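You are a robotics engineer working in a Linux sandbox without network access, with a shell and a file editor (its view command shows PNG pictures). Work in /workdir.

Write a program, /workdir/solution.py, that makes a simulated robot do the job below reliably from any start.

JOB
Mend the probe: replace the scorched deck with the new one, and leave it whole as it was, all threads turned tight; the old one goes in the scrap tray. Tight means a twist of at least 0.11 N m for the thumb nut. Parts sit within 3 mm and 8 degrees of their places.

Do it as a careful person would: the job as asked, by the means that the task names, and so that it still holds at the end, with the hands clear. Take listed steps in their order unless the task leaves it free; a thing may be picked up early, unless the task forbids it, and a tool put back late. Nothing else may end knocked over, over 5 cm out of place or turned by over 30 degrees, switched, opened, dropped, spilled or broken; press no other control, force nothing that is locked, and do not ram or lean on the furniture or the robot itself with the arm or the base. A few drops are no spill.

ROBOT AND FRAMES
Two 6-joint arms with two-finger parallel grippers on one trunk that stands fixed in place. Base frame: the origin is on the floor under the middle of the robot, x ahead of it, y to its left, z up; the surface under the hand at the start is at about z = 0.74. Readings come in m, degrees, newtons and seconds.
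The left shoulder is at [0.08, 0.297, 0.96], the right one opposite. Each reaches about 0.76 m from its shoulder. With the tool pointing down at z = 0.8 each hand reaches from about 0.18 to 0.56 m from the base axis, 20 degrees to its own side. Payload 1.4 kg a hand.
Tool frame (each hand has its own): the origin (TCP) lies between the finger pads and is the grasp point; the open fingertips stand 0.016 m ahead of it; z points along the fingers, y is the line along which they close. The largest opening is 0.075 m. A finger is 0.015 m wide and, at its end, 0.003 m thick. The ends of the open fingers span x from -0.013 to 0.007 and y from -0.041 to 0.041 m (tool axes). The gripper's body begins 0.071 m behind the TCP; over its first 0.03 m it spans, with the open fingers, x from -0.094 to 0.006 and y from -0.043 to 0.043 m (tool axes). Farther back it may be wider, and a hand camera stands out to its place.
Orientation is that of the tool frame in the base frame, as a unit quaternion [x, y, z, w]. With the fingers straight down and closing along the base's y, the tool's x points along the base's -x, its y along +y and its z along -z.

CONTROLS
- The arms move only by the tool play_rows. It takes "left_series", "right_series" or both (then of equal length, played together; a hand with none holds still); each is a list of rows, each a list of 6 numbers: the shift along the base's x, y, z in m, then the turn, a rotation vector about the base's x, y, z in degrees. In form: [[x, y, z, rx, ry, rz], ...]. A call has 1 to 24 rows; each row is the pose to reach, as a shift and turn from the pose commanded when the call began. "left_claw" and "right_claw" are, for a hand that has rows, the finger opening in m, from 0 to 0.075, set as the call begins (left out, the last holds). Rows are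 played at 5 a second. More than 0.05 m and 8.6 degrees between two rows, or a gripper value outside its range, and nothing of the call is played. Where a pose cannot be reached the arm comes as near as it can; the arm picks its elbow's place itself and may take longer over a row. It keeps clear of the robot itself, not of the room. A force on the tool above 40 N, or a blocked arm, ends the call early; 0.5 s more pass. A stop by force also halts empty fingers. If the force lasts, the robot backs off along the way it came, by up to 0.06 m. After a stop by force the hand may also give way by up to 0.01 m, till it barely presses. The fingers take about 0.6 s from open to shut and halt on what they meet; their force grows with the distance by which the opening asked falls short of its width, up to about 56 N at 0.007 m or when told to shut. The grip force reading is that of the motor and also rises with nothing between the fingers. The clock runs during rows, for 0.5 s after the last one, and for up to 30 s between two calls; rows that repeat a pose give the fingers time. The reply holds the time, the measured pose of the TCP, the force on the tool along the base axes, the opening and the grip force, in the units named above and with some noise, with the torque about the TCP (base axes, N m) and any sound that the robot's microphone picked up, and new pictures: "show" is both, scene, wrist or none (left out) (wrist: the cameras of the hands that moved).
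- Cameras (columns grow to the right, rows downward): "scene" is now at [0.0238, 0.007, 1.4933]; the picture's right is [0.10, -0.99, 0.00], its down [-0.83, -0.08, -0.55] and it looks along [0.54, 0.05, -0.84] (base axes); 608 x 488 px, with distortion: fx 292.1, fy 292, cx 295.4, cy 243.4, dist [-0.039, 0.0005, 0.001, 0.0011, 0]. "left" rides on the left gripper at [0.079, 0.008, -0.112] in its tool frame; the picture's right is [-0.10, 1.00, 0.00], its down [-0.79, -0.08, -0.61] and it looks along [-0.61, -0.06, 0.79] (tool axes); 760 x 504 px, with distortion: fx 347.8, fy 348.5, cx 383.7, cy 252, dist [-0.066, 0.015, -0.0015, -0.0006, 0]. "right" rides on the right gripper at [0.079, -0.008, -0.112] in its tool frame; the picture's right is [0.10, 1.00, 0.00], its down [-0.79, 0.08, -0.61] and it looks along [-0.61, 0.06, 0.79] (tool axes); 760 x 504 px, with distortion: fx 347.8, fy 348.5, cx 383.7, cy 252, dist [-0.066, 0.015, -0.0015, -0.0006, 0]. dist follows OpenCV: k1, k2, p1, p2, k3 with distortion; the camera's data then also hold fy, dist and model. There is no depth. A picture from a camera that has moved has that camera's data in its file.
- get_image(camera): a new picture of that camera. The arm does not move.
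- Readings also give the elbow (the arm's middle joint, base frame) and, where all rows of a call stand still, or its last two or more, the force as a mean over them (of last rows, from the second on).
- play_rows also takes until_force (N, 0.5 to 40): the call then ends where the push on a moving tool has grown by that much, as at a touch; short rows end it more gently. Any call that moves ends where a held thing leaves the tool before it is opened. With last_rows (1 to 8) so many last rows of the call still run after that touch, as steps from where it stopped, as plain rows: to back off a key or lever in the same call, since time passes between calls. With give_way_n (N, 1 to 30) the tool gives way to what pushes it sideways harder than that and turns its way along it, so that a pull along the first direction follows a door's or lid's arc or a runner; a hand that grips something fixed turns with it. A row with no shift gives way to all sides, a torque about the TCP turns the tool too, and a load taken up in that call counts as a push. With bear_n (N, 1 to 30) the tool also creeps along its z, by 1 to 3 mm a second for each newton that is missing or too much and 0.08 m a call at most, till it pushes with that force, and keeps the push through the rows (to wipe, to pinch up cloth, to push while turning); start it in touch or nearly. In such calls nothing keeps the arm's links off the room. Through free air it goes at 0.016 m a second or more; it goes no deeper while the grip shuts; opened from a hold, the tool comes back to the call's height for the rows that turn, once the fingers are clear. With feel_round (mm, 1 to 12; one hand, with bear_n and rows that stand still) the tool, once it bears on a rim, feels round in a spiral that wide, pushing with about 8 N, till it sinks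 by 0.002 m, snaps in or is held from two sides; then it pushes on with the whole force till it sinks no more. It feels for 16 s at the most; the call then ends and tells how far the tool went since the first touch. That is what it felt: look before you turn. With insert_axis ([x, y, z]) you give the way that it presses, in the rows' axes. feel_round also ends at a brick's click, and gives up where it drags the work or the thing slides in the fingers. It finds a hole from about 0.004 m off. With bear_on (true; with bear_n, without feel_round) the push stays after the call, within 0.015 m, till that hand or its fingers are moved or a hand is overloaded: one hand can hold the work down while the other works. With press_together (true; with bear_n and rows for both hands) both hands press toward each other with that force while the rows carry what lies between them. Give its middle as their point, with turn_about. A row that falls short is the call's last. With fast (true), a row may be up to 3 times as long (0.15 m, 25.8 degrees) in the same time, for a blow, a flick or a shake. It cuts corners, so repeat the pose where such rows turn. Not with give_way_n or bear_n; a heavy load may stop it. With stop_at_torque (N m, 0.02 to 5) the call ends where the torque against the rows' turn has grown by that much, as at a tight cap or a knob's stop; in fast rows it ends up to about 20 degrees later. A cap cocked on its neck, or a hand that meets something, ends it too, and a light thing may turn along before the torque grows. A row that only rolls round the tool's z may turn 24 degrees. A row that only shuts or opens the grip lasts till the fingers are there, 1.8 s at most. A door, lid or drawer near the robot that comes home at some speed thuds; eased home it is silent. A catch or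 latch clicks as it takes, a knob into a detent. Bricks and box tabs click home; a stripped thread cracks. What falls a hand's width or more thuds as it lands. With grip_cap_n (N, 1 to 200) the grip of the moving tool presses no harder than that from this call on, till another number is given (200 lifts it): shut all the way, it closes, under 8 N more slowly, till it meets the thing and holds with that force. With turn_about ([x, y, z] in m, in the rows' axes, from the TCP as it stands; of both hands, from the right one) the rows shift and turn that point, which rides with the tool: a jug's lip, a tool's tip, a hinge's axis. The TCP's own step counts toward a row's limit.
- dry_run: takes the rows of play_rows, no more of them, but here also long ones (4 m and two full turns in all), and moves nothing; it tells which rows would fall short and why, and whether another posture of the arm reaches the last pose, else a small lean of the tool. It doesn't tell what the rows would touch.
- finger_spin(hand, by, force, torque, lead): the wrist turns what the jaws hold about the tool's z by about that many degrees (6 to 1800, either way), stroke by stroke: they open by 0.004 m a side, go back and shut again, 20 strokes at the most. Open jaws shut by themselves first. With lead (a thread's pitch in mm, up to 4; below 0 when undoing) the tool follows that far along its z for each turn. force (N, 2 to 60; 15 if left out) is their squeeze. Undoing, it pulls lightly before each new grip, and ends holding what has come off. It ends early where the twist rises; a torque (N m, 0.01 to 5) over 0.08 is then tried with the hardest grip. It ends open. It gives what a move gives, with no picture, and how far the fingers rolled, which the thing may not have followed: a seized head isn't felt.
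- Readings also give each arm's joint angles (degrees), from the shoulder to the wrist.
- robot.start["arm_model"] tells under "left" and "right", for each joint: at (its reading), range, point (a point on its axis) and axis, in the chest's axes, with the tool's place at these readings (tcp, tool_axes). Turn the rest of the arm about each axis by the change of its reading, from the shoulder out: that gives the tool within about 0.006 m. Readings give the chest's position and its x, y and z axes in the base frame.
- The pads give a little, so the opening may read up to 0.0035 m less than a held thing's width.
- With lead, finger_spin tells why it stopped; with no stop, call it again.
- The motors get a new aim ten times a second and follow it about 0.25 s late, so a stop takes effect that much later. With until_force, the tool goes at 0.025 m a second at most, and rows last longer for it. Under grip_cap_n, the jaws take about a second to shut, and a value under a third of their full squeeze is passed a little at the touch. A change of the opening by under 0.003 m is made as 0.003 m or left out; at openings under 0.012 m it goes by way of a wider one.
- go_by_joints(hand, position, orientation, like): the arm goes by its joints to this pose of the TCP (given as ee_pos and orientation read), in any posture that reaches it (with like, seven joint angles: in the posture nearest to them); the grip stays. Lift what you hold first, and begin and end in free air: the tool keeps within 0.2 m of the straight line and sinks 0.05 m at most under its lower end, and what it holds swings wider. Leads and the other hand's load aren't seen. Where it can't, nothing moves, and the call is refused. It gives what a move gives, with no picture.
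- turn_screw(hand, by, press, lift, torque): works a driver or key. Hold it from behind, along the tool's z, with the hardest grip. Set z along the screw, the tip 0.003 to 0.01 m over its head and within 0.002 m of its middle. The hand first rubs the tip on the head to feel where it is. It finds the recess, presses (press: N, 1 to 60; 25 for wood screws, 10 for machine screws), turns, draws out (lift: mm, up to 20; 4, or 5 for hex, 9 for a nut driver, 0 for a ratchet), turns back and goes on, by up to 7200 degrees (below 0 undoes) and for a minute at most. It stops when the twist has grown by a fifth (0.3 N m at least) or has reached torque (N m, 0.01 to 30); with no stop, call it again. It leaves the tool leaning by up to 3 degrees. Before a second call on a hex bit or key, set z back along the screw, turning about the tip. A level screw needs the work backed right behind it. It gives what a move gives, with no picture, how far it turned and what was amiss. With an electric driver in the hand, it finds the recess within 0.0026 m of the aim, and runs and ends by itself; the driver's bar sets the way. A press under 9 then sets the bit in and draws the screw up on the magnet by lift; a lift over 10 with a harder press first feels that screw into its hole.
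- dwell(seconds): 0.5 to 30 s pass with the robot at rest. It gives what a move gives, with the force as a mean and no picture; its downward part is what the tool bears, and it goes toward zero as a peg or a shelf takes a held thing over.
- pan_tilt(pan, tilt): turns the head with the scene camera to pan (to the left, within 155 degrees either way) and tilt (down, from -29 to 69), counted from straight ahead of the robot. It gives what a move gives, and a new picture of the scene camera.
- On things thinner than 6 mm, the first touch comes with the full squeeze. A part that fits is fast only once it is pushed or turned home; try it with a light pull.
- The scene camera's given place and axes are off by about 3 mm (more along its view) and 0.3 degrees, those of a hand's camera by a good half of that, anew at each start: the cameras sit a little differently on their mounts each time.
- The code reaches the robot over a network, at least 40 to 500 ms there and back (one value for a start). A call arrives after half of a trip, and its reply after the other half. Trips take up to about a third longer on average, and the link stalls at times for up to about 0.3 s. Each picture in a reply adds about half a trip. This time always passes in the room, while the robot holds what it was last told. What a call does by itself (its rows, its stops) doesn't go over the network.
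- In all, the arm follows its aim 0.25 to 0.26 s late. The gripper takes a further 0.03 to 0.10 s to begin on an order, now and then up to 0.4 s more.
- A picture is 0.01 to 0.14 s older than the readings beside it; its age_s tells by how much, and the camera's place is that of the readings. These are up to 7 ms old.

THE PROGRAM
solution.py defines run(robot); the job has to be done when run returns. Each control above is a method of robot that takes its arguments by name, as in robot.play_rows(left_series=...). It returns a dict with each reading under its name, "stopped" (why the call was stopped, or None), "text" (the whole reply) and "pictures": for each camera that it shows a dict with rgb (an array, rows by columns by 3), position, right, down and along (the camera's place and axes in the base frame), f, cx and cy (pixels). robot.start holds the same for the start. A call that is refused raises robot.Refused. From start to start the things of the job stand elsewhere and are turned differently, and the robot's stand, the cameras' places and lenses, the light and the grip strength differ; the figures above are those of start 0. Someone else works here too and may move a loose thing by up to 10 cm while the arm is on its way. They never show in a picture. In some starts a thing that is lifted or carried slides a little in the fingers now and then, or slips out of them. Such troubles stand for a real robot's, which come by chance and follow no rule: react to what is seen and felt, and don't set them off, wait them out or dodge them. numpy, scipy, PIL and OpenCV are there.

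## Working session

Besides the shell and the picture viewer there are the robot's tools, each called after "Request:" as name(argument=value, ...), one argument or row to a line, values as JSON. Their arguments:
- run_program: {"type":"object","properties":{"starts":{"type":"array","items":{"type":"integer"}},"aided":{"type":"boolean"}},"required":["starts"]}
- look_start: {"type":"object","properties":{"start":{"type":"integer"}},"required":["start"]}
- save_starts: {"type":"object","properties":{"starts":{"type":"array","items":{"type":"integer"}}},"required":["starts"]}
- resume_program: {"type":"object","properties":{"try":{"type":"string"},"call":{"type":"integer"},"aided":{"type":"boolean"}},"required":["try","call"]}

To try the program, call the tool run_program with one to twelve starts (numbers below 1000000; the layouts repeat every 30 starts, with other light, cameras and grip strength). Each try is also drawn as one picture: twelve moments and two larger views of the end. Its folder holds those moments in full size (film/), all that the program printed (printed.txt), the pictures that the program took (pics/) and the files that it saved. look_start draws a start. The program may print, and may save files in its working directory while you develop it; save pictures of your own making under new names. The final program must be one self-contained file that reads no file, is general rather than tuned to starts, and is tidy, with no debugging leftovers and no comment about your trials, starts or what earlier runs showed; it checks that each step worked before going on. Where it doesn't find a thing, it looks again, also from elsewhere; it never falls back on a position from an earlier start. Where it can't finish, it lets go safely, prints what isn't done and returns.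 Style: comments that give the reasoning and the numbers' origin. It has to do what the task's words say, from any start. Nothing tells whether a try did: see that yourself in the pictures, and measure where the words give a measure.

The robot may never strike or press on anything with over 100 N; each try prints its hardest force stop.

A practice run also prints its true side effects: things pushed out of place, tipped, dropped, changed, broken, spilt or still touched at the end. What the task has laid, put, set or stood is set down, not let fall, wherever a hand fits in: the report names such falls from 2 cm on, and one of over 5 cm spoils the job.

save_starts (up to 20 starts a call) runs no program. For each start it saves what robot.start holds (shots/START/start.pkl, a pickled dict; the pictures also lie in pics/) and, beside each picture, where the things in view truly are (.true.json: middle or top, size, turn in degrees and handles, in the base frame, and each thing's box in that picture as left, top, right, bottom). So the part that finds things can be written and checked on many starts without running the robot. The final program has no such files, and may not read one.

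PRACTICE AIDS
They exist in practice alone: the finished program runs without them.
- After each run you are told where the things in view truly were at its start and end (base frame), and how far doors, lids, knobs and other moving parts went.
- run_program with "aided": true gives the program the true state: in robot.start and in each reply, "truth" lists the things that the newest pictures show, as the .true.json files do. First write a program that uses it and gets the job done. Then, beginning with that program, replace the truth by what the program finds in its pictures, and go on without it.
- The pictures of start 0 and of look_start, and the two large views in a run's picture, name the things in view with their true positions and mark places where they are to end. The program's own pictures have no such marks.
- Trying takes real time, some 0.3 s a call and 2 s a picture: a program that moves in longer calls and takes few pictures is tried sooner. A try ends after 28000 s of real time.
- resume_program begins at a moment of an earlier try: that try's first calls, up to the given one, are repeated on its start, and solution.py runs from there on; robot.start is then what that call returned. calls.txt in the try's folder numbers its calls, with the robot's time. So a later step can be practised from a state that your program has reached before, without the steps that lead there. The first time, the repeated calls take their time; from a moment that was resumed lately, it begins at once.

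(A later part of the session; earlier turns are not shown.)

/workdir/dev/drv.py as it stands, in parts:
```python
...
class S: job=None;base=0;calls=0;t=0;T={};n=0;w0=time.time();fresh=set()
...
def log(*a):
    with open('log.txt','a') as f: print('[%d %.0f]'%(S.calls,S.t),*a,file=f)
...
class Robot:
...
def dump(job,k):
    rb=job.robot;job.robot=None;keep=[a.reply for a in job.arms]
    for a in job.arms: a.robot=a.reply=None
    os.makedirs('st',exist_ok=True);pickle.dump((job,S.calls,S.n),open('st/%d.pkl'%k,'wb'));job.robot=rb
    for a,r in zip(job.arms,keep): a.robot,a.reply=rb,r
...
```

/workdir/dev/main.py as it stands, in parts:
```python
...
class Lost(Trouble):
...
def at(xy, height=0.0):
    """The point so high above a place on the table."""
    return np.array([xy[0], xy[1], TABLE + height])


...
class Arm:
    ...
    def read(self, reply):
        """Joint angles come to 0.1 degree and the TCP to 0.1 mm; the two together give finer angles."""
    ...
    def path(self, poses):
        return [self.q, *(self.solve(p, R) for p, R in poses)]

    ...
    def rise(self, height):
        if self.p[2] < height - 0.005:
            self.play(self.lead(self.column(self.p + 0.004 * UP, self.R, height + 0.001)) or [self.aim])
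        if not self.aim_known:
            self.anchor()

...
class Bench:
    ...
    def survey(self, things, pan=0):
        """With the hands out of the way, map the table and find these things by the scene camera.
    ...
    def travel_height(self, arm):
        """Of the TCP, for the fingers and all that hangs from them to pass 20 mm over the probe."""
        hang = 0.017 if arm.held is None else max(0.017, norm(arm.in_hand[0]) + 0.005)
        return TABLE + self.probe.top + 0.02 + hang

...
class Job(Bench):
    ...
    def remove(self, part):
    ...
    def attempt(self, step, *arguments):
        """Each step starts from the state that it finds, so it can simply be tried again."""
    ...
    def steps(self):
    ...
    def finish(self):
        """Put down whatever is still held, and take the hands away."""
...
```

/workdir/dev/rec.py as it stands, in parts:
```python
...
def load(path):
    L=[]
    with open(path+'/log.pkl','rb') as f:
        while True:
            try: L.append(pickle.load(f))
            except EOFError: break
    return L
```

```bash
cd /workdir && sed -n 1,300p src/g_job.py
```

```text
# ---------------------------------------------------------------------------------------------
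# The job
# ---------------------------------------------------------------------------------------------

STROKE = 108  # degrees to either side; the wrist rolls 118
UNDO, DO_UP = 1, -1  # the thread is right-handed: 0.8 mm a turn, 5 mm long
# Where the two hands meet, for a left working arm: well within both arms' reach, clear of the trunk, and
# so high that the camera under the level hand passes over the tray.
MEETING, LIFT = np.array([0.35, 0.21]), 0.1
TIGHT, TIGHTEN_TO = 0.11, 0.19  # N m; the readings scatter by 0.03, hence the margin


class Job(Bench):
    origin = spot = None  # where the probe stood, and where it is worked on
    caught = None  # a part that has slipped and hangs on top of the key rod or of the decks
    hands_together = False

    # ----- Where the probe stands

    def find_things(self):
        missing = [self.probe, self.tray, self.new]
        for pan in (0, 20, -20):
            missing = missing and self.survey(missing, pan)
        for thing in dict.fromkeys([*missing, self.probe]):  # a close look at the probe also shows the arm's errors
            self.search(thing)
        self.origin = self.probe.p = at(self.probe.p)

    def choose_spot(self):
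        """Choose the working arm and the probe's place: that arm lifts straight up over the rod only within
        0.33 m of its shoulder."""
        probe, rest = self.probe, self.others(self.probe)
        self.worker, self.helper = sorted(self.arms, key=lambda arm: apart(probe.p, arm.shoulder))
        spots = np.vstack([probe.p, self.table.spots(probe.radius + 0.012)])
        near = apart(spots, self.worker.shoulder)
        gap = np.min([thing.gap(spots) for thing in rest], axis=0)
        fit = (near > 0.22) & (near < 0.33) & (gap > probe.radius + 0.03)
        cost = apart(spots, probe.p) / 0.2 + abs(near - 0.29) / 0.08 + np.maximum(0.12 - gap, 0) / 0.02

        def bother(p):
            """What it costs to get at the new deck and the tray, with the probe standing at p."""
            origin, probe.p = probe.p, p
            grip, drop = self.best_grip(self.new, self.new.p, 0, anyhow), min(self.tray_drops().values())
            probe.p = origin
            return min(grip[0] if grip else 20, 20) + min(drop, 20)

        least = bother(None)
        best = cheapest(list(zip(cost[fit], spots[fit])), lambda p: 0.5 * (bother(p) - least))
        if best is None:
            raise Trouble("there is no free place to work on the probe")
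        self.spot = best[1]
        log("SPOT", self.worker.side, self.spot * 1e3, "cost %.1f" % best[0])

    def move_probe(self, p):
        """Carry the probe by its nut, without turning it, and low, so that it would stay upright if it slipped."""
        probe, start = self.probe, at(self.probe.p)
        if apart(start, p) < 0.005 and probe in self.on_table:
            return

        def goal(arm, pitch, twist):
            swing = wrap(-twist - arm.bearing(p))
            turn = abs(swing - np.clip(swing, -95, 95))
            return turn / 10 + hindrance(arm, probe, p, np.clip(swing, -95, 95), pitch, self.others(probe))

        arm = self.fetch(probe, goal)
        heading = arm.bearing(p) + np.clip(wrap(-arm.held_as()[1] - arm.bearing(p)), -95, 95)
        start = at(probe.p)
        way = np.linspace(start, p, 20)
        clear = (all(thing.gap(way).min() > probe.radius + 0.02 for thing in self.others(probe))
                 and (self.table.room(way[apart(way, start) > 0.1]) > probe.radius).all())
        height = (0.018 if clear else self.tray.top + 0.02) * UP
        log("CARRY", p * 1e3, heading, height)
        self.see_held(arm, arm.go(*arm.holding(start + height, heading_of(arm.R)), step=0.01, look=True))
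        self.see_held(arm, arm.go(*arm.holding(p + height, heading), look=True))
        self.set_down(arm, p, heading)

    def calibrate(self):
        """Four looks at the standing probe, from all round, show most of the arm's errors."""
        arm, probe = self.worker, self.probe
        for swing in (100, 35, -35, -100):
            R = orient(arm.bearing(probe.p) + swing)
            self.locate(arm, self.travel(arm, at(probe.p, 0.165), R, opening=self.nut.opening, look=True), probe)
        log("CALIBRATED", deg(arm.x[:9]))

    # ----- The nut

    def see_nut(self, view):
        """Find the probe under the open hand; returns by how much the nut stands above the lid."""
        probe = self.probe
        fit = Fit(view, probe.shape(), probe.p, np.eye(3), (3, 4, 1.5, 1), (16, 6))
        note(view, fit, "lid", probe.p)
        if fit.good < 0.5:
            raise Lost(probe)
        if probe in self.on_table:
            self.worker.watched = None
            self.worker.learn(view, fit, probe)
        # In the other hand it may lean, and then it is the place straight under the nut that counts.
        probe.p = at(fit.p) if probe in self.on_table else fit.p + ROD_TOP * (fit.R[:, 2] - UP)
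        face = Shape().ring(11.7, 126).ring(HOLE, 126)  # of the nut when it is down on the lid
        nut = Fit(view, face, fit.p + 0.0025 * UP, fit.R, (0.3, 3, 0.01, 0.01), (8, 3))
        note(view, nut, "nut", fit.p)
        if nut.good < 0.5:
            raise Trouble("the nut is not on the rod")
        log("   RISE %.2f" % ((nut.p - fit.p) @ fit.R[:, 2] * 1e3))
        return (nut.p - fit.p) @ fit.R[:, 2]

    def over_nut(self, swing):
        """Bring the open hand over the nut, swung so far from straight out; returns the nut's rise."""
        R = orient(self.worker.bearing(self.probe.p) + swing)
        return self.see_nut(self.travel(self.worker, at(self.probe.p, 0.16), R, opening=self.nut.opening, look=True))

    def strokes(self, way):
        """Turn the nut with the probe on the table, pressing down so that the base does not turn along.
        Yields the nut's rise before each stroke."""
        arm, shift, rise = self.worker, np.zeros(3), self.over_nut(-way * STROKE)
        start, end = arm.bearing(self.probe.p) + way * STROKE * np.array([-1, 1])
        yield rise
        arm.settle(grip_point(self.probe, self.probe.p, orient(start)), orient(start))
        for _ in range(24):  # eleven strokes are the whole thread
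            press = 13 if way == UNDO and rise < 0.0005 else 8
            aims, last = arm.roll(np.r_[self.probe.p[:2], arm.p[2]], start, end, press)
            arm.play([arm.aim, arm.q, *aims, aims[-1], last], opening=0.0, squeeze=200, fast=True)
            p = grip_point(self.probe, self.probe.p, orient(start))
            aims, _ = arm.roll(p + shift, end, start, lift=0.003)
            view = arm.play([arm.aim, *aims], opening=self.nut.opening, fast=True, look=True)
            shift += 0.4 * (p - arm.p)
            rise = self.see_nut(view)
            yield rise
        raise Trouble("the nut does not follow the thread")

    def unscrew(self):
        """The nut is free at a rise of 5 mm, which is seen only to 1 mm. Strokes beyond that do no harm,
        so those that end near it are counted, the nearer the more, till they are enough for certain."""
        spare = 0
        for k, rise in enumerate(self.strokes(UNDO)):
            if k == 3 and rise < 0.0007:  # three strokes are 1.4 mm: the base turns along
                self.in_both_hands(UNDO)
                raise Trouble("the nut was too tight to be undone on the table")
            spare += np.clip((rise - 0.0035) / MM, 0, 1)
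            if spare > 4.5:
                return

    def screw_down(self):
        for rise in self.strokes(DO_UP):
            if rise < 0.0014:  # a stroke is 0.5 mm and must not meet the lid, or it spins the probe
                return

    def take_base(self):
        """The helper comes in level and takes the base of the lifted probe, which it sees from the side."""
        arm, (p, R) = self.helper, self.worker.carried()
        shape = Shape().solid(29, 0, 30).ring(29, 0, DARK).ring(29, 30).flank(29, 0, 30, DARK).flank(29, 0, 30, DARK)
        for part in (self.new, *self.decks, self.lid):
            r, z0, z1 = np.array([part.radius, part.seat, part.seat + part.face]) / MM
            shape.solid(r, z0, z1).ring(r, z0).ring(r, z1).flank(r, z0, z1)
        level = orient(arm.bearing(p), 80)
        arm.travel(p + 0.013 * UP - 0.12 * level[:, 2], level, self.travel_height(arm), opening=0.075)
        self.hands_together = True
        # This arm's errors are not measured, so the first look may be 30 mm and 6 degrees off.
        shifts = MM * lattice([0], [-18, 0, 18], [-18, 0, 18]) @ turned(arm.bearing(p)).T
        doubt, spans = (10, 8, 4, 1), (24, 8)
        for back in (0.07, 0.04, 0.015, 0.0):
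            turn = rot(np.cross(UP, R[:, 2])) @ level
            tcp = p + 0.013 * R[:, 2] - turn @ [-0.002, 0, 0.008 + back]
            view = arm.go(tcp, turn, step=0.012, look=True)
            if norm(arm.p - tcp) > 0.008:
                raise Trouble("the other hand does not get to the base")
            fit = max((Fit(view, shape, p + shift, R, doubt, spans) for shift in shifts), key=lambda fit: fit.good)
            note(view, fit, "base", p)
            if fit.good > 0.5:
                p, R, shifts, doubt, spans = fit.p, fit.R, [0], (4, 4, 1, 1), (16, 5)
            elif back > 0.03:  # closer than that the hand shades the probe, and the last fit will do
                raise Trouble("the other hand does not see the probe")
        arm.relax(6, opening=0.0, squeeze=40)
        log("   helper shut", arm.opening)
        if not arm.grips(2 * self.probe.radius):
            raise Trouble("the other hand missed the base")

    def regrip(self, heading):
        """With the base in the other hand: let go of the nut, turn back to this heading, and take it anew."""
        arm, probe = self.worker, self.probe
        p, probe.p = arm.p, arm.carried()[0]
        for lift in (0.003, 0.02, 0.02):
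            arm.relax(3, opening=self.nut.opening)
            view = arm.play(arm.roll(p + lift * UP, heading_of(arm.R), heading)[0], fast=True, look=True)
            with suppress(Trouble):
                self.see_nut(view)
            arm.settle(grip_point(probe, probe.p, orient(heading)), orient(heading), 0.002, 0.002)
            arm.relax(5, opening=0.0)
            arm.note_grip(probe.p, np.eye(3))
            if arm.grips(self.nut.width):
                return
        raise Trouble("the fingers missed the nut")

    def wring(self, start, end):
        """Turn the nut against the other hand, feeling the twist in both wrists; returns the last twist."""
        arm, way, twists = self.worker, np.sign(end - start), [0.0]
        self.helper.relax(load=WEIGHT)
        arm.load = 0
        for stroke in range(9 if way == DO_UP else 1):  # nine strokes are 3 mm of thread
            if stroke:
                self.regrip(start)
            p, heading = arm.p, start
            while abs(end - heading) > 4:
                step = way * min(24 if max(twists[-2:]) < 0.09 or way == UNDO else 10, abs(end - heading))
                aims, _ = arm.roll(p, heading, heading + step)
                arm.play(aims[1:] + aims[-1:] * 2)
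                self.helper.read(arm.reply)
                heading += step
                twists.append(way * (self.helper.torque[2] - arm.torque[2]) / 2)
                log("   twist %.0f %.3f" % (heading - start, twists[-1]), arm.torque, self.helper.torque, "lag %.2f" % deg(arm.aim[5] - arm.q[5]), (arm.p - p) * 1e3, truth("base", "nut"))
                if abs(wrap(heading_of(arm.R) - heading)) > 12:  # 0.4 N m would hold it back by 3 degrees
                    raise Trouble("the wrist does not follow")
                # A long turn at one twist is the fingers slipping on the nut: they give no more.
                if way == DO_UP and (np.mean(twists[-2:]) > TIGHTEN_TO or sum(np.array(twists) > TIGHT + 0.03) > 12):
                    return np.mean(twists[-2:])
        return np.mean(twists[-2:])

    def part_hands(self):
        """The helper lets go of the base and backs off, but not before the other hand has the nut."""
        worker, helper = self.worker, self.helper
        if helper.grips(2 * self.probe.radius) and not worker.grips(self.nut.width):
            self.regrip(worker.bearing(worker.p))
        p, R = worker.carried()
        worker.note_grip(p, R @ turned(yaw_of(self.probe.R) - yaw_of(R)))  # the nut has turned, the base has not
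        worker.relax(load=WEIGHT)
        helper.relax(4, opening=0.075)
        back = helper.p - 0.1 * helper.R[:, 2]
        if helper.reach(back, helper.R) is not None:  # else it has not come near yet
            helper.go(back)
        self.hands_together = False

    def in_both_hands(self, way):
        """The table's friction holds the base against no more than about 0.1 N m, and a hand that lies level
        can't get down to it there. So one hand lifts the probe by the nut, and the other holds the base."""
        arm, meeting = self.worker, at(MEETING * [1, self.worker.outward], LIFT)
        # The stroke is short on the inner side, where the hand's body would pass close over the other hand.
        swings = sorted(arm.outward * np.array([STROKE, -48]))[::way]
        self.over_nut(swings[0])
        self.spot = at(self.probe.p)
        self.close_on(arm, self.probe, orient(arm.bearing(self.spot) + swings[0]), self.see_nut)
        self.see_held(arm, arm.go(arm.p + LIFT * UP, step=0.012, look=True))
        start, end = arm.bearing(meeting) + swings
        self.see_held(arm, arm.go(*arm.holding(meeting, start), look=True))
        self.take_base()
        twist = self.wring(start, end)
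        self.part_hands()
        self.lower_probe(arm, self.spot)
        return twist

    def lower_probe(self, arm, p):
        """Bring the held probe over p at the height that it has, and stand it there."""
        self.rest(arm.other)
        heading = heading_of(arm.R) + arm.bearing(p) - arm.bearing(arm.p)
        arm.go(*arm.holding(np.r_[p[:2], arm.carried()[0][2]], heading))
        self.see_held(arm, arm.go(*arm.holding(p + 0.012 * UP, heading), step=0.015, look=True))
        self.set_down(arm, p, heading)

    def tighten(self):
        twist = self.in_both_hands(DO_UP)
        if twist < TIGHT + 0.02:
            raise Trouble("the nut does not come tight")
        print(f"The nut has taken a twist of {twist:.2f} N m.")

    # ----- Parts off and on

    def see_probe(self, view):
        """A close look past what the hand holds; returns how far the probe is off the table."""
        fit = Fit(view, self.probe.shape(), self.probe.p, np.eye(3), (3, 1.5, 0.3, 1))
        note(view, fit, "probe", self.probe.p)
        if fit.good < 0.4:
            raise Lost(self.probe)
        self.probe.p = at(fit.p)
        return fit.p[2] - TABLE

    def slide(self, height, heading, step=0.005, look=False):
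        """Move the held part along the rod; returns by how much it stays above that height."""
        arm = self.worker
        p, R = arm.holding(at(self.probe.p, height), heading)
        view = arm.go(p, R, step=step, look=look)
        log("   slide %.0f" % (height * 1e3), (arm.p - p) * 1e3, arm.force)
        if look:
            self.see_held(arm, view)
            if self.see_probe(view) > 0.003:
                raise Trouble(f"the probe comes up with the {arm.held.name}")
        return arm.p[2] - p[2]

    def wiggle(self, heading):
        """Circle round the rod, barely bearing down, so that a rim that has caught on a deck slips off it."""
        arm = self.worker
        p, R = arm.holding(at(self.probe.p), heading)
        middle = np.r_[p[:2], arm.p[2] - 0.001]
        arm.play(arm.lead(arm.path((middle + turned(yaw) @ [0.002, 0, 0], R) for yaw in range(0, 361, 60))))

    def take_off(self, part):
        log("OFF", part.name)
        arm, heading = self.worker, self.worker.bearing(self.probe.p)
        level, self.caught = KEY_TOP if part is self.caught else part.seat, None
        part.p, R = at(self.probe.p, level), orient(heading, part.pitch)
        p = grip_point(part, part.p, R)
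```

```bash
cd /workdir && sed -n 300,570p src/g_job.py
```

```text
        p = grip_point(part, part.p, R)

        def look(view):
            if part is self.old:  # soot hides its edges and its marks, so go by the base and the other decks
                self.locate(arm, view, self.probe, 0.015)
                part.p, part.R = at(self.probe.p, level), turned(self.decks[0].home)
            else:
                self.locate(arm, view, part, 0.015, level)

        look(self.travel(arm, np.r_[p[:2], max(p[2] + 0.035, TABLE + 0.15)], R, opening=part.opening, look=True))
        # Under these two lies something at least as wide, which the fingertips must not catch.
        self.close_on(arm, part, R, look, 0.002 * (part in (self.lid, self.old)))
        if part is self.lid and arm.p[2] < grip_point(part, part.p, R)[2]:
            self.release(arm)
            self.stack.append(part)
            raise Trouble("the fingers may have caught the shell too")
        if part is not self.nut and part.home is None:
            part.home = yaw_of(part.R)
        try:
            heights = np.linspace(level + 0.008, ROD_TOP + 0.008, int((ROD_TOP - level) / 0.035) + 2)
            for height in heights:
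                self.slide(height, heading, 0.008, look=True)
        except Trouble:
            if part is self.nut and arm.opening > part.width - 0.005:  # it is still on the thread
                self.slide(part.seat - 0.002, heading)
                self.release(arm)
                self.stack.append(part)
            raise

    def onto_probe(self, part):
        """The goal of a part that is to go on: held as it came off, and so turned that the wrist has room."""
        def goal(arm, pitch, twist):
            swing = 0 if part.home is None else abs(wrap(part.home - twist - arm.bearing(self.probe.p)))
            return swing / 45 if arm is self.worker and abs(pitch - part.pitch) < 5 and swing < 75 else np.inf
        return goal

    def put_on(self, part):
        arm = self.fetch(part, self.onto_probe(part), 5)  # at that cost the hand clears a thing by under 10 mm
        log("ON", part.name)
        heading = arm.bearing(self.probe.p) if part.home is None else part.home - arm.held_as()[1]
        # The clear shell's height is seen only to 3 mm, so it hovers higher. The top deck is level with the key rod.
        mouth, hover = (KEY_TOP, 0.006) if part is self.shell else (ROD_TOP, 0.003)
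        view = self.travel(arm, *arm.holding(at(self.probe.p, ROD_TOP + 0.02), heading), look=True)
        self.see_held(arm, view)
        self.see_probe(view)
        for _ in range(6):
            for _ in range(3):
                arm.settle(*arm.holding(at(self.probe.p, mouth + hover), heading), 0.0008)
                view = arm.hold(look=True)
                self.see_held(arm, view)
                self.see_probe(view)
                log("   off", (part.p - at(self.probe.p, mouth)) * 1e3)
                if apart(part.p, self.probe.p) < 0.001:
                    break
            if self.slide(mouth - 0.007, heading) < 0.003:
                break
            self.slide(mouth + 0.01, heading, look=True)
        else:
            raise Trouble(f"the {part.name} does not go over the rod")
        if part.keyed:
            heading = part.home - arm.held_as()[1]
            for turn in (0, 4, -4, 8, -8, 12, -12):  # the key hole has 2 degrees of play each way
                self.slide(KEY_TOP + 0.003, heading + turn, 0.008)
                if self.slide(KEY_TOP - 0.007, heading + turn) < 0.003:
                    heading += turn
                    break
            else:
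                self.slide(ROD_TOP + 0.01, heading, 0.008, look=True)
                self.park(arm, self.onto_probe(part))  # on the table its key hole is looked for anew
                raise Trouble(f"the {part.name} does not take the key rod")
        height = arm.carried()[0][2] - TABLE
        for level in np.linspace(height, part.seat - 0.003, int(abs(height - part.seat) / 0.015) + 2)[1:]:
            for _ in range(3):
                if self.slide(level, heading, 0.006) < 0.006:
                    break
                self.wiggle(heading)
            else:
                raise Trouble(f"the {part.name} sticks")
        self.release(arm)
        self.stack.append(part)
        if part.keyed:
            self.key_at(yaw_of(part.R))
        view = arm.go(np.r_[arm.p[:2], max(TABLE + 0.15, arm.p[2] + 0.03)], look=True)
        if self.locate(arm, view, part, 0.012, part.seat) > 0.004:
            raise Trouble(f"the {part.name} is not down on its seat")

    def key_at(self, yaw):
        for deck in (self.new, *self.decks):
            deck.home = yaw

    def remove(self, part):
        if part in self.stack:
            if part is self.nut:
                self.unscrew()
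            self.take_off(part)
        if self.worker.held is part:
            self.park(self.worker, self.into_tray() if part is self.old else self.onto_probe(part))
            if part in self.decks:  # on the probe the rod may have hidden its key hole; now it is in plain sight
                part.home = self.worker.bearing(self.probe.p) + yaw_of(part.R) - heading_of(self.worker.R)
        if part is self.decks[0]:  # all decks sit on one key rod: take the middle one of the three yaws
            self.key_at(min((deck.home for deck in self.decks),
                            key=lambda yaw: sum(abs(wrap(deck.home - yaw)) for deck in self.decks)))

    def refit(self, part):
        if part in self.stack:  # it fell down the rod or was let go too high: take it up again
            self.take_off(part)
        self.put_on(part)

    # ----- The two decks

    def bring_near(self):
        """Stand the new deck where it can be taken for the probe, while there is still room to move."""
        goal = self.onto_probe(self.new)
        grip = self.new in self.on_table and self.best_grip(self.new, self.new.p, 0, goal)
        if not grip or grip[0] > 1.5:
            self.park(self.fetch(self.new, anyhow), goal)

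    def tray_drop(self, arm, pitch):
        """The cheapest (cost, place in the tray's frame, swing, lean) to stand the old deck in the tray.
        Pitching the hand 5 degrees more leans the deck a little, but reaches 16 mm farther."""
        def surcharge(offset, swing, lean):
            p = at(self.tray.p + self.tray.R @ offset, self.tray.floor)
            return hindrance(arm, self.old, p, swing, pitch + lean, self.others(self.old), self.old.width + 0.01)

        options = [(norm(offset) / 0.04 + abs(swing) / 90 + lean / 2, offset, swing, lean)
                   for offset in MM * lattice(range(-27, 28, 9), range(-14, 15, 7), [0])
                   for swing in SWINGS[:5] for lean in (0, 5) if not lean or pitch > 45]
        return cheapest(options, surcharge) or [np.inf]

    def tray_drops(self):
        pitches = self.old.pitch, *PITCHES
        return {(arm, pitch): self.tray_drop(arm, pitch)[0] for arm in self.arms for pitch in pitches}

    def into_tray(self):
        """The goal of the old deck: a grip that gets it into the tray nearly as well as the best one."""
        drops = self.tray_drops()

        def goal(arm, pitch, twist):
            cost = drops[arm, min((self.old.pitch, *PITCHES), key=lambda planned: abs(planned - pitch))]
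            return cost if cost < min(drops.values()) + 3 else np.inf
        return goal

    def scrap(self):
        old, tray = self.old, self.tray
        if old in self.on_table and tray.contains(old):
            return
        if min(self.tray_drops().values()) == np.inf:
            raise Lost(tray)  # out of reach as last seen: look again
        arm = self.fetch(old, self.into_tray())
        for height in (0.06, 0.035):
            _, *drop = self.tray_drop(arm, arm.held_as()[0])
            if not drop:
                raise Trouble("the scrap tray is out of reach")
            offset, swing, lean = drop
            p = at(tray.p + tray.R @ offset, tray.floor)
            heading, pitch = arm.bearing(p) + swing, arm.held_as()[0] + lean
            log("SCRAP", arm.side, drop, p * 1e3, pitch, "cost %.1f" % _)
            tcp, R = arm.holding(p + height * UP, heading, pitch)
            view = self.travel(arm, tcp, R, look=True) if height > 0.05 else arm.go(tcp, R, look=True)
            self.see_held(arm, view)
            self.locate(arm, view, tray)
        self.set_down(arm, at(tray.p + tray.R @ offset, tray.floor), heading, pitch, old.width + 0.01)
        if not tray.contains(old):
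            raise Trouble("the scorched deck is not in the tray")

    # ----- All in order

    def fell_on_rod(self, arm, part):
        """Whether a part that has left the fingers over the probe is on it, on its seat or caught higher up."""
        if part is self.probe or apart(part.p, self.probe.p) > 0.01:
            return False
        if part.p[2] < TABLE + ROD_TOP - 0.004 and part.seat > KEY_TOP or part.p[2] < TABLE + KEY_TOP - 0.004:
            return True
        view = arm.go(np.r_[arm.p[:2], max(arm.p[2] + 0.01, TABLE + 0.165)], look=True)
        levels = np.array([part.seat, max(part.seat, KEY_TOP)])
        fit = max((find_thing(view, part, 0.008, level, arm.doubt(part.p), lambda p: True) for level in levels),
                  key=lambda fit: fit.good)
        note(view, fit, "dropped " + part.name, part.p)
        if fit.good < 0.5 or apart(fit.p, self.probe.p) > 0.008:
            return False
        self.caught = part if np.abs(fit.p[2] - TABLE - levels).argmin() else None
        return True

    def recover(self, trouble):
        """Take stock after a step has failed: what has left the fingers, and where and how things lie now."""
        lost = [trouble.thing] if isinstance(trouble, Lost) else []
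        reply = self.robot.dwell(seconds=1)
        for arm in self.arms:
            arm.read(reply)
        if self.hands_together:
            self.part_hands()
        for arm in self.arms:
            part, arm.watched = arm.held, None
            if part is not None and arm.opening < part.width - 0.005:
                self.release(arm)
                if self.fell_on_rod(arm, part):
                    self.stack.append(part)
                else:
                    part.p, part.R, part.fallen = at(part.p), turned(yaw_of(part.R)), part is not self.probe
                    self.on_table.append(part)
                    lost.append(part)
            if arm.held is self.probe:
                p = arm.carried()[0]
                self.lower_probe(arm, self.spot if p[2] > TABLE + 0.03 else at(p))
            arm.rise(self.travel_height(arm))
        for thing in lost:
            self.search(self.probe if thing in self.stack else thing)
        for part in [*self.on_table, *(arm.held for arm in self.arms if arm.held is not None)]:
            if part is self.old and self.tray.contains(part):  # there it may lie as it likes
                part.fallen = False
            if part.fallen:
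                self.stand_up(part)

    def attempt(self, step, *arguments):
        """Each step starts from the state that it finds, so it can simply be tried again."""
        trouble = None
        for _ in range(6):
            try:
                if trouble is not None:
                    self.recover(trouble)
                return step(*arguments)
            except (Trouble, self.robot.Refused) as error:
                trouble = error
                print(f"Trouble: {trouble}")
                log("TROUBLE", trouble)
        raise Trouble(str(trouble))

    def steps(self):
        upper = [*self.decks, self.shell, self.lid, self.nut]
        yield "find the probe, the new deck and the tray", self.find_things
        yield "choose a place to work", self.choose_spot
        yield "bring the probe near", self.move_probe, self.spot
        yield "measure the arm's errors", self.calibrate
        yield "look over the table", self.survey, []
        yield "lay the new deck ready", self.bring_near
        for part in [*upper[::-1], self.old]:
            yield f"take off the {part.name}", self.remove, part
        for part in [self.new, *upper]:
            yield f"put on the {part.name}", self.refit, part
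        yield "screw the nut down", self.screw_down
        yield "tighten the nut", self.tighten
        yield "put the scorched deck in the tray", self.scrap
        yield "put the probe back", self.move_probe, self.origin

    def finish(self):
        """Put down whatever is still held, and take the hands away."""
        with suppress(Trouble, self.robot.Refused):
            self.recover(None)
        for arm in self.arms * 3:
            with suppress(Trouble, self.robot.Refused):
                if arm.held is self.probe:
                    self.lower_probe(arm, self.spot)
                elif arm.held is not None:
                    self.lay_down(arm)
                self.rest(arm)


def run(robot):
    job = Job(robot)
    for task, *step in job.steps():
        log("STEP", task)
        try:
            job.attempt(*step)
        except Trouble as trouble:
            print(f"Not done: could not {task} ({trouble}), nor what comes after it.")
            break
    else:
        print("Done: the new deck is in, the nut is tight and the scorched deck is in the tray.")
    job.finish()
```

```bash
cd /workdir && ls runs/045_start2041 runs/046_start2041 runs/046_start2041/st && sed -n 112,140p runs/045_start2041/calls.txt | cut -c1-200 && cat runs/045_start2041/printed.txt && cat build.sh
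```

```text
runs/045_start2041:
calls.txt
film
film.png
pics
printed.txt
solution.py

runs/046_start2041:
calls.pkl
calls.txt
film
film.png
log.txt
pics
printed.txt
solution.py
st
v

runs/046_start2041/st:
0.pkl
1.pkl
2.pkl
3.pkl
4.pkl
5.pkl
6.pkl
7.pkl
8.pkl
112 261.9 s play_rows
113 263.2 s play_rows
114 267.3 s play_rows
115 269.1 s dwell
116 270.4 s play_rows
117 271.5 s play_rows
118 272.4 s go_by_joints
119 273.2 s go_by_joints
120 275.3 s play_rows
121 279.1 s dwell
122 280.8 s dwell
123 282.4 s dwell
124 284.1 s dwell
125 285.8 s dwell
126 288.4 s play_rows
Trouble: the left arm was stopped: stopped in row 12 (left hand): the held thing left the tool; the commanded pose is now the measured one
Trouble: the shell has fallen over and can't be stood up
Trouble: the shell has fallen over and can't be stood up
Trouble: the shell has fallen over and can't be stood up
Trouble: the shell has fallen over and can't be stood up
Trouble: the shell has fallen over and can't be stood up
Not done: could not take off the shell (the shell has fallen over and can't be stood up), nor what comes after it.
#!/bin/sh
cat /workdir/src/*.py > /workdir/dev/main.py
```

```bash
cd /workdir && ./build.sh && cat > dev/tdrag.py <<'E'
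import sys; sys.path.insert(0,'/workdir/dev')
import drv,pickle,numpy as np,traceback
from drv import *
def run(robot):
    robot=Robot(robot)
    job,S.calls,S.n=pickle.load(open('/workdir/runs/046_start2041/st/8.pkl','rb'));job.robot=robot;S.job=job;S.calls=0;S.n=0
    for a in job.arms:
        a.robot=robot;a.read(robot.start);a.aim=a.q.copy();a.aim_known=False;a.held=a.watched=None
    job.probe.p=at([.316,.217]);job.spot=job.probe.p.copy()
    job.new.p=at([.320,.102]);job.lid.p=at([.331,.364]);job.nut.p=at([.287,.319])
    job.stack.remove(job.shell);job.on_table.append(job.shell)
    job.shell.p=at([.312,.156]);job.shell.fallen=True
    print([p.name for p in job.stack],[p.name for p in job.on_table])
    try:
        for a in job.arms: a.rise(job.travel_height(a))
        job.survey([])
        job.attempt(job.recover,Lost(job.shell))
        print('stood',job.shell.p,job.shell.fallen)
        for k,(task,*step) in enumerate(job.steps()):
            if k<9: continue
            if k>=STOP: break
            dump(job,k);log('STEP',k,task)
            job.attempt(*step)
        job.finish()
    except Exception: print(traceback.format_exc()[-900:])
STOP=9
E
cat > solution.py <<'E'
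import sys; sys.path.insert(0,'/workdir/dev'); import tdrag
def run(robot): tdrag.run(robot)
E
PYTHONPATH=dev python3 - <<'E'
import pickle,drv
from drv import *
job,c,n=pickle.load(open('/workdir/runs/046_start2041/st/8.pkl','rb'))
print([p.name for p in job.stack],[(p.name,p.p) for p in job.on_table],job.worker.side,job.origin)
E
```

```text
Traceback (most recent call last):
  File "<stdin>", line 1, in <module>
  File "/workdir/dev/drv.py", line 2, in <module>
    import sys,pickle,time,os,gzip,glob,traceback,numpy as np,cv2
ModuleNotFoundError: No module named 'cv2'
```

Request:
resume_program(
  try="045_start2041",
  call=125,
  aided=true,
)

```text
start 2041: the program ran to its end; ended at 379 s after 41 calls; force stops 0; side effects: none; picture: runs/047_start2041/film.png
truly, at the start (base frame, m): probe base middle [0.52, 0.193, 0.802], turned -100.0 degrees; new deck middle [0.492, 0.113, 0.749], turned 103.0 degrees; camera deck middle [0.52, 0.193, 0.797], turned -100.0 degrees; compass deck middle [0.52, 0.193, 0.815], turned -100.0 degrees; radio deck middle [0.52, 0.193, 0.833], turned -100.0 degrees; probe shell middle [0.52, 0.193, 0.806], turned -100.0 degrees; probe lid middle [0.52, 0.193, 0.847], turned -100.0 degrees; thumb nut middle [0.52, 0.193, 0.859], turned -100.0 degrees; scorched deck middle [0.52, 0.193, 0.779], turned -100.0 degrees; scrap tray top [0.55, -0.04, 0.744], turned -90.0 degrees; main spar middle [0.54, 0.447, 0.759], turned 0.0 degrees; rear spar middle [0.54, 0.483, 0.758], turned 0.0 degrees; servo rib middle [0.468, 0.544, 0.761], turned -90.0 degrees; spar rest middle [0.54, 0.465, 0.747], turned 0.0 degrees; wing rib middle [0.467, 0.597, 0.76], turned -90.0 degrees; scrap tray middle [0.55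, -0.04, 0.752], turned -90.0 degrees
truly, at the end (base frame, m): probe base middle [0.316, 0.217, 0.802], turned -97.0 degrees; new deck middle [0.32, 0.102, 0.749], turned 90.0 degrees; camera deck middle [0.315, 0.217, 0.797], turned -97.0 degrees; compass deck middle [0.315, 0.217, 0.815], turned -97.0 degrees; radio deck middle [0.316, 0.217, 0.833], turned -97.0 degrees; probe shell middle [0.5, 0.2, 0.776], turned -15.0 degrees; probe lid middle [0.331, 0.364, 0.745], turned -68.0 degrees; thumb nut middle [0.287, 0.319, 0.747], turned 61.0 degrees; scorched deck middle [0.315, 0.218, 0.779], turned -97.0 degrees; scrap tray top [0.55, -0.04, 0.744], turned -90.0 degrees; servo rib middle [0.468, 0.544, 0.761], turned -90.0 degrees; wing rib middle [0.467, 0.597, 0.76], turned -90.0 degrees; rear spar middle [0.54, 0.483, 0.758], turned 0.0 degrees; wing rib middle [0.472, 0.634, 0.762], turned -90.0 degrees; main spar middle [0.54, 0.447, 0.759], turned 0.0 degrees; rib holder middle [0.472, 0.605, 0.748], turned -90.0 degrees
['scorched deck', 'camera deck', 'compass deck', 'radio deck'] ['scrap tray', 'probe', 'new deck', 'nut', 'lid', 'shell']
stood [0.5  0.2  0.74] False
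```

```bash
cd /workdir && echo $PYTHONPATH; cat runs/047_start2041/log.txt | cut -c1-220
```

```text
[6 296]     #1 locate shell [292.7 138.5 740.5] d [-19.3 -17.5   0.5] tilt 0.6 yaw -0 good 0.39 share 0.75 | true err [-19. -18.   5.] yaw 88 tilt 90
[6 296]     #2 fallen shell [344.3 154.6 769.9] d [32.3 -1.4 29.9] tilt 89.9 yaw -179 good 0.63 share 0.82 | true err [32. -1. 35.] yaw -91 tilt 90
[6 296]    merits 0.39 0.63
[6 296] DRAG shell left 20.0 0 [344.29 154.6  769.88] [119.98   2.43  -0.  ] 7.684804981702652
[7 299]     #3 locate shell [341.1 152.  740.6] d [ -3.2  -2.6 -29.3] tilt 0.9 yaw 0 good 0.35 share 0.80 | true err [29. -4.  6.] yaw 88 tilt 90
[7 299]     #4 fallen shell [345.6 154.6 770. ] d [1.4 0.  0.1] tilt 90.1 yaw 3 good 0.58 share 0.88 | true err [34. -1. 35.] yaw 91 tilt 90
[7 299]    merits 0.35 0.58
[9 305]    dragged [-7.75  0.15 -0.02] [-1.6 -0.1  4. ]
[10 307]     #5 locate shell [466.2 160.4 741. ] d [  0.6   3.4 -29. ] tilt 0.5 yaw 3 good 0.40 share 0.57 | true err [41. -3.  7.] yaw 90 tilt 90
[10 307]     #6 fallen shell [457.  161.3 769.7] d [-8.6  4.3 -0.2] tilt 90.0 yaw -179 good 0.70 share 0.94 | true err [32. -2. 36.] yaw -92 tilt 90
[10 307]    merits 0.40 0.70
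[10 307] RIGHT shell left 22.563241256501982 27 [421.08 159.86 714.77] [-1.   -0.04  0.  ] cost 5.3
[12 312]     #7 locate shell [458.8 160.4 744.6] d [  1.8  -0.9 -25.2] tilt 1.5 yaw -179 good 0.31 share 1.00 | true err [34. -3. 11.] yaw -92 tilt 90
[12 312]     #8 fallen shell [459.1 159.7 768.6] d [ 2.  -1.6 -1.1] tilt 90.0 yaw -177 good 0.72 share 1.00 | true err [34. -3. 35.] yaw -90 tilt 90
[12 312]    merits 0.31 0.72
[13 315]     #9 locate shell [459.7 162.  743.7] d [  0.6   2.3 -24.9] tilt 0.8 yaw -177 good 0.31 share 1.00 | true err [35. -1. 10.] yaw -90 tilt 90
[13 315]     #10 fallen shell [459.4 159.7 768.5] d [ 0.3  0.  -0.1] tilt 90.1 yaw 2 good 0.74 share 1.00 | true err [34. -3. 35.] yaw 89 tilt 90
[13 315]    merits 0.31 0.74
[16 320]     #11 locate shell [458.1 159.5 738. ] d [ -1.3  -0.2 -30.5] tilt 0.8 yaw 2 good 0.38 share 0.86 | true err [33. -3.  4.] yaw 89 tilt 90
[16 320]     #12 fallen shell [460.1 160.5 768.3] d [ 0.7  0.9 -0.2] tilt 90.1 yaw 3 good 0.70 share 1.00 | true err [35. -2. 34.] yaw 90 tilt 90
[16 320]    merits 0.38 0.70
[17 323]    shut shell [ 0.98  1.64 -0.25] 0.0566
[17 323]     #13 held shell [460.1 158.8 768.4] d [ 0.2 -1.   0.1] tilt 90.1 yaw -6 good 0.68 share 0.89 | true err [35. -3. 33.] yaw 81 tilt 90
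[17 323] LAY shell left 0 27.03093141714757 -62.96906858285243 [530. 140. 740.] cost 0.6
[19 328]     #14 held shell [560.6 130.  786.6] d [ 0.  -0.  -0.1] tilt 89.3 yaw 136 good 0.68 share 0.90 | true err [ 33. -15.  35.] yaw -116 tilt 89
[20 330]    down [-1.03 -0.19 -0.67] [-1.2  0.9  2.4]
[22 333]     #15 locate shell [571.  129.3 739.3] d [  7.2   0.9 -28.9] tilt 1.1 yaw 141 good 0.31 share 1.00 | true err [ 40. -17.   2.] yaw -111 tilt 90
[22 333]     #16 fallen shell [563.5 129.2 769.8] d [-0.3  0.8  1.6] tilt 90.1 yaw 50 good 0.75 share 1.00 | true err [ 32. -17.  33.] yaw 158 tilt 90
[22 333]    merits 0.31 0.75
[22 333] RIGHT shell left -0.14438023807281297 49 [529.3  140.44 714.74] [-0.95  0.31 -0.  ] cost 0.9
[24 338]     #17 locate shell [603.1 126.  752. ] d [ 39.6  -3.1 -17.8] tilt 1.5 yaw -0 good 0.35 share 1.00 | true err [ 72. -20.  15.] yaw 108 tilt 90
[24 338]     #18 fallen shell [565.  130.3 768.3] d [ 1.5  1.1 -1.4] tilt 89.9 yaw 162 good 0.75 share 0.85 | true err [ 34. -16.  31.] yaw -90 tilt 90
[24 338]    merits 0.35 0.75
[25 341]     #19 locate shell [561.1 133.7 745.4] d [ -3.9   3.5 -23. ] tilt 2.2 yaw 162 good 0.52 share 1.00 | true err [ 30. -12.   8.] yaw -90 tilt 90
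[25 341]     #20 fallen shell [565.5 130.1 767.9] d [ 0.5 -0.1 -0.4] tilt 90.0 yaw 162 good 0.73 share 1.00 | true err [ 35. -16.  31.] yaw -90 tilt 90
[25 341]    merits 0.52 0.73
[28 346]     #21 locate shell [558.6 138.2 735.9] d [ -6.9   8.  -32. ] tilt 4.3 yaw -0 good 0.49 share 1.00 | true err [28. -8. -1.] yaw 108 tilt 90
[28 346]     #22 fallen shell [565.5 130.4 767.5] d [-0.   0.2 -0.4] tilt 89.9 yaw 162 good 0.86 share 0.93 | true err [ 35. -16.  30.] yaw -90 tilt 90
[28 346]    merits 0.49 0.86
[29 348]    shut shell [ 0.12  1.52 -0.2 ] 0.0566
[29 348]     #23 held shell [565.  129.  767.1] d [-0.7 -0.2 -0.8] tilt 90.0 yaw 78 good 0.80 share 0.88 | true err [ 34. -16.  32.] yaw -174 tilt 90
[29 348] LAY shell left 95 -32.0 -41.24295807793106 [500. 185. 740.] cost 1.0
[32 358]     #24 held shell [497.6 189.9 758.5] d [ 0.  -2.1 -5.7] tilt 11.3 yaw -99 good 0.87 share 0.90 | true err [-0.  4.  7.] yaw -80 tilt 12
[33 359]    down [ 0.1  -0.49  0.12] [-4.4 -1.7  1. ]
[35 362]     #25 locate shell [498.  196.8 740.8] d [-3.4  5.8 -4.8] tilt 0.4 yaw -99 good 0.90 share 1.00 | true err [-2. -3.  1.] yaw -84 tilt 0
[35 362]     #26 fallen shell [527.2 229.  771.2] d [25.8 38.  25.6] tilt 90.6 yaw 42 good 0.32 share 0.97 | true err [27. 29. 31.] yaw 57 tilt 0
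[35 362]    merits 0.90 0.32
[35 362] RIGHT shell left -20 27 [497.99 196.84 721.71] [0. 0. 1.] cost 0.2
[38 372]     #27 locate shell [498.6 195.5 740.1] d [ 0.6 -1.3 -0.6] tilt 0.0 yaw 0 good 0.73 share 1.00 | true err [-1. -4.  0.] yaw 15 tilt 0
[38 372]     #28 fallen shell [540.1 213.  768.9] d [42.1 16.1 28.2] tilt 89.7 yaw -138 good 0.63 share 1.00 | true err [40. 13. 29.] yaw -123 tilt 0
[38 372]    merits 0.73 0.63
```

View /workdir/runs/047_start2041/film.png

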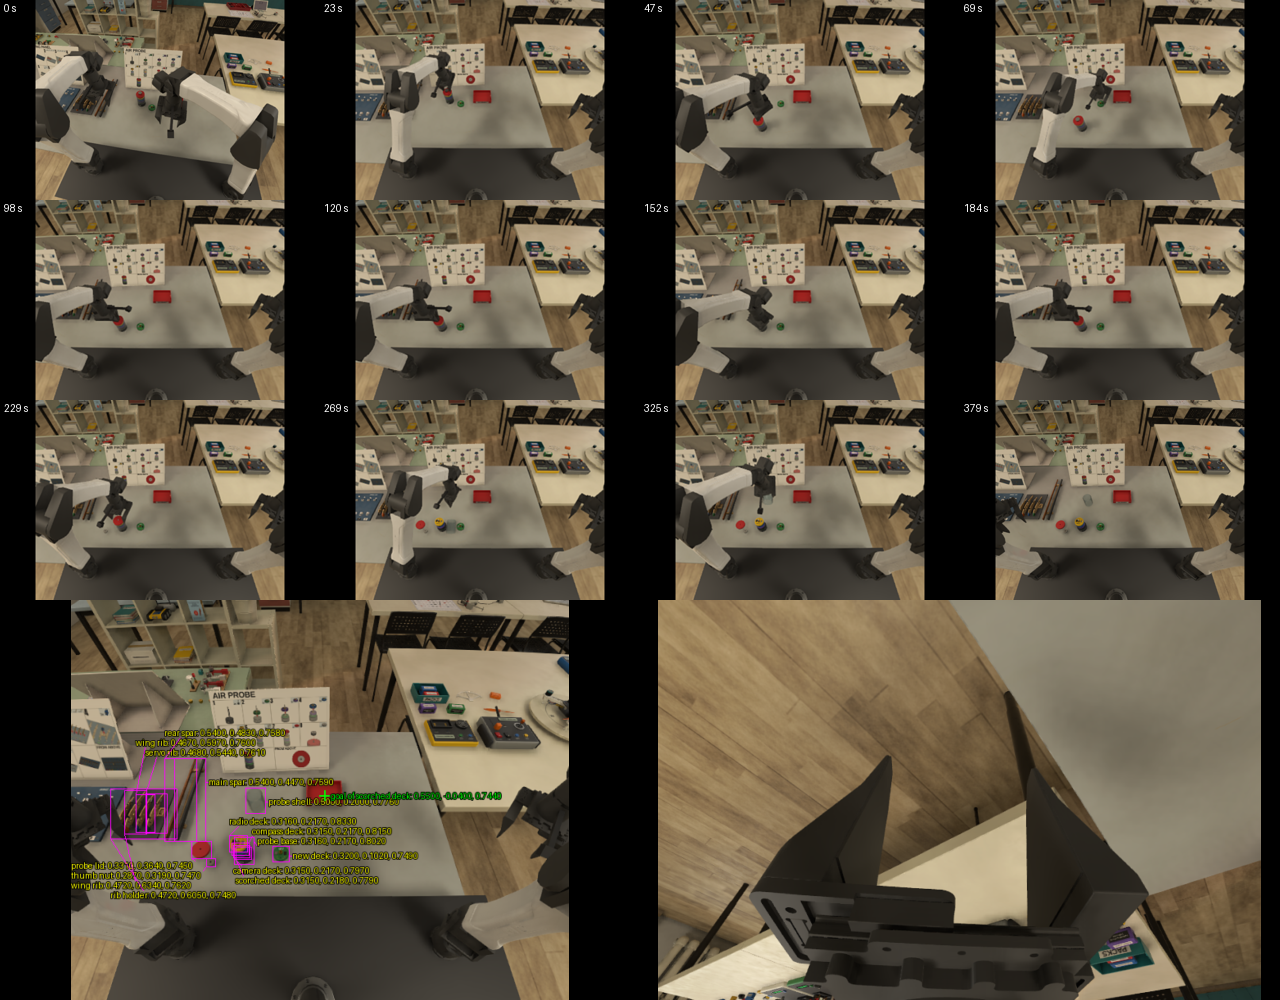

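```bash
cd /workdir && cp dev/release_045.py solution.py && cat dev/fall.py | head -70 && cat dev/fl.sh && cat dev/slips.py | head -30; ls runs | tail -70 | tr '\n' ' '
```

```text
"""practice only: lets parts fall on purpose to exercise the recovery"""
from drv import *
import drv
def let_go(job,arm):
    part=arm.held;arm.load=0
    arm.hold(5,opening=0.075)
    arm.go(arm.p-0.03*arm.R[:,2]+0.02*UP)
    R=orient(heading_of(arm.R),max(pitch_of(turned(-heading_of(arm.R))@arm.R),-10));arm.go(arm.p+0.04*UP,R);arm.hold(5,opening=0.0)
def drop(job,part,height,tilt,rng):
    log('DROPTEST',part.name,height,tilt)
    need=min(44,max(0,tilt-(25 if part is job.probe else 45)))
    if part in job.stack: job.remove(part)
    arm=job.fetch(part,lambda a,pitch,tw:0 if pitch>=need-3 and a is job.worker else np.inf)
    pitch=arm.held_as()[0]-tilt
    spots=job.free_spots(part,0.05);spots=spots[(job.table.room(spots)>0.06)]
    here=at(part.p)
    opts=[(apart(p,job.probe.p)/.2+rng.random(),p,sw) for p in spots[::3] for sw in SWINGS]
    def sur(p,sw):
        t,R=arm.holding(p+height*UP,arm.bearing(p)+sw,pitch);H=t+hand_points(R,.075)
        return 0 if arm.reach(t,R) is not None and arm.reach(t+.02*UP,R) is not None and H[:,2].min()>TABLE and min(o.gap(H).min() for o in job.others(part))>.015 and H[:,0].min()>.18 else np.inf
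    best=cheapest(opts,sur)
    if best is None: raise Skip('no spot')
    _,p,sw=best;h=arm.bearing(p)+sw
    if part is job.probe:
        arm.go(arm.p+.03*UP);arm.go(*arm.holding(p+.03*UP,h))
    else: job.travel(arm,*arm.holding(p+(height+.04)*UP,h))
    arm.go(*arm.holding(p+(height+.02)*UP,h,pitch));arm.go(*arm.holding(p+height*UP,h,pitch))
    keep=arm.carried();let_go(job,arm);arm.note_grip(*keep)
class Skip(Exception): pass
def over_rod(job,part,height,off,rng):
    log('DROPTEST rod',part.name,height,off)
    arm=job.fetch(part,job.onto_probe(part));heading=arm.bearing(job.probe.p)
    p=at(job.probe.p,ROD_TOP+height)+turned(rng.random()*360)[0]*off
    job.see_held(arm,job.travel(arm,*arm.holding(p,heading),look=True))
    keep=arm.carried();arm.hold(4,opening=0.075);arm.go(arm.p+.02*UP);arm.hold(5,opening=0.0);arm.note_grip(*keep)
def trial(job,fn,*a):
    state=[0]
    def step():
        if not state[0]:
            fn(job,*a);state[0]=1;raise Trouble('dropped on purpose')
    t=S.t
    try: job.attempt(step);r='ok'
    except Trouble as e: r='FAILED %s'%e
    except Skip as e:
        log('SKIP',e);print('SKIP',a[0].name,a[1:3]);arm=job.holder(a[0])
        job.lower_probe(arm,at(a[0].p)) if a[0] is job.probe else job.park(arm,anyhow)
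        return True
    part=a[0];T=S.T.get(NAMES.get(part.name,part.name),{})
    log('RESULT',part.name,a[1:3],r,'tilt',T.get('tilt'),'in stack',part in job.stack,'%.0fs'%(S.t-t));print('RESULT',part.name,a[1:3],r,T.get('tilt'))
    return r=='ok'
def test(robot,plan):
    import builtins
    M.print=lambda *a:None
    robot=Robot(robot);job=S.job=Job(robot);n=int(os.getcwd().split('start')[-1]);rng=np.random.default_rng(n)
    P={p.name.split()[0]:p for p in (job.new,job.old,job.shell,job.lid,job.nut,job.probe,*job.decks)}
    plan=plan[n]
    try:
        for k,(task,*step) in enumerate(job.steps()):
            for kind,name,a,b in plan.get(k,[]):
                if not trial(job,{'drop':drop,'rod':over_rod}[kind],P[name],a,b,rng): return
                if kind=='rod' and P[name] in job.stack: job.attempt(job.remove,P[name])
            if k>=max(plan): break
            log('STEP',k,task);job.attempt(*step)
    except Exception: log(traceback.format_exc());print(traceback.format_exc()[-600:])
#!/bin/sh
sed -n '/DROPTEST/,$p' /workdir/runs/$1/log.txt | grep -vE "slide|RISE|#[0-9]+ (lid|nut) \[" | cut -c1-175 | grep -E "DROPTEST|RIGHT|LAY|RESULT|TROUBLE|fallen|dropped|merits|!!|SKIP|shut" | awk '/merits/{printf "%s\n", $4" "$5; next} {printf "%s%s", $0, (/#.*fallen/ ? " " : "\n")}' | sed -E 's/ +/ /g; s/d \[[^]]*\] //; s/([0-9]\.[0-9])[0-9]{3,}/\1/g; s/ yaw -?[0-9]+//g; s/ share [0-9.]+//'
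import sys,glob,pickle,re,numpy as np
np.set_printoptions(precision=3,suppress=True,linewidth=200)
for d in sorted(glob.glob('/workdir/runs/0*')):
    try: f=open(d+'/calls.pkl','rb');L=open(d+'/log.txt').read().split('\n')
    except: continue
    C=[]
    while True:
        try: C.append(pickle.load(f))
        except EOFError: break
    for i,(n,name,kw,r) in enumerate(C):
        if r.get('stopped') and 'left the tool' in r['stopped']:
            side='left' if 'left hand' in r['stopped'] else 'right'
            j=i
            while j>0 and C[j][2].get(side+'_claw')!=0.0: j-=1
            sh=[l for l in L if l.startswith('[%d '%C[j][0]) and 'shut' in l]
            st=[l for l in L if 'STEP' in l and int(l[1:].split()[0])<n]
            p0,p1=np.array(C[j][3][side+'_ee_pos']),np.array(r[side+'_ee_pos'])
            print(d[14:],n,st[-1].split('STEP')[1].split('wall')[0] if st else '', '| dt %.1f'%(r['time_s']-C[j][3]['time_s']),'calls',i-j,'from',p0,'d',p1-p0,r['stopped'][:18],'of',len(kw.get(side+'_series',[])))
037_start1020 037_start1021 037_start1022 037_start1023 037_start1024 037_start1025 037_start1026 037_start1027 037_start1028 037_start1029 039_start1021 039_start1022 039_start1025 039_start1028 040_start1032 040_start1033 040_start1036 040_start1039 040_start1040 040_start1051 041_start2010 041_start2011 041_start2012 041_start2013 041_start2014 041_start2015 041_start2016 041_start2017 041_start2018 041_start2019 042_start2020 042_start2021 042_start2022 042_start2023 042_start2024 042_start2025 042_start2026 042_start2027 042_start2028 042_start2029 043_start2020 043_start2022 043_start2024 043_start2026 043_start2028 043_start2029 044_start2030 044_start2031 044_start2032 044_start2033 044_start2034 044_start2035 044_start2036 044_start2037 044_start2038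 044_start2039 044_start2050 044_start2054 045_start2040 045_start2041 045_start2042 045_start2043 045_start2044 045_start2045 045_start2046 045_start2047 045_start2048 045_start2049 046_start2041 047_start2041 
```

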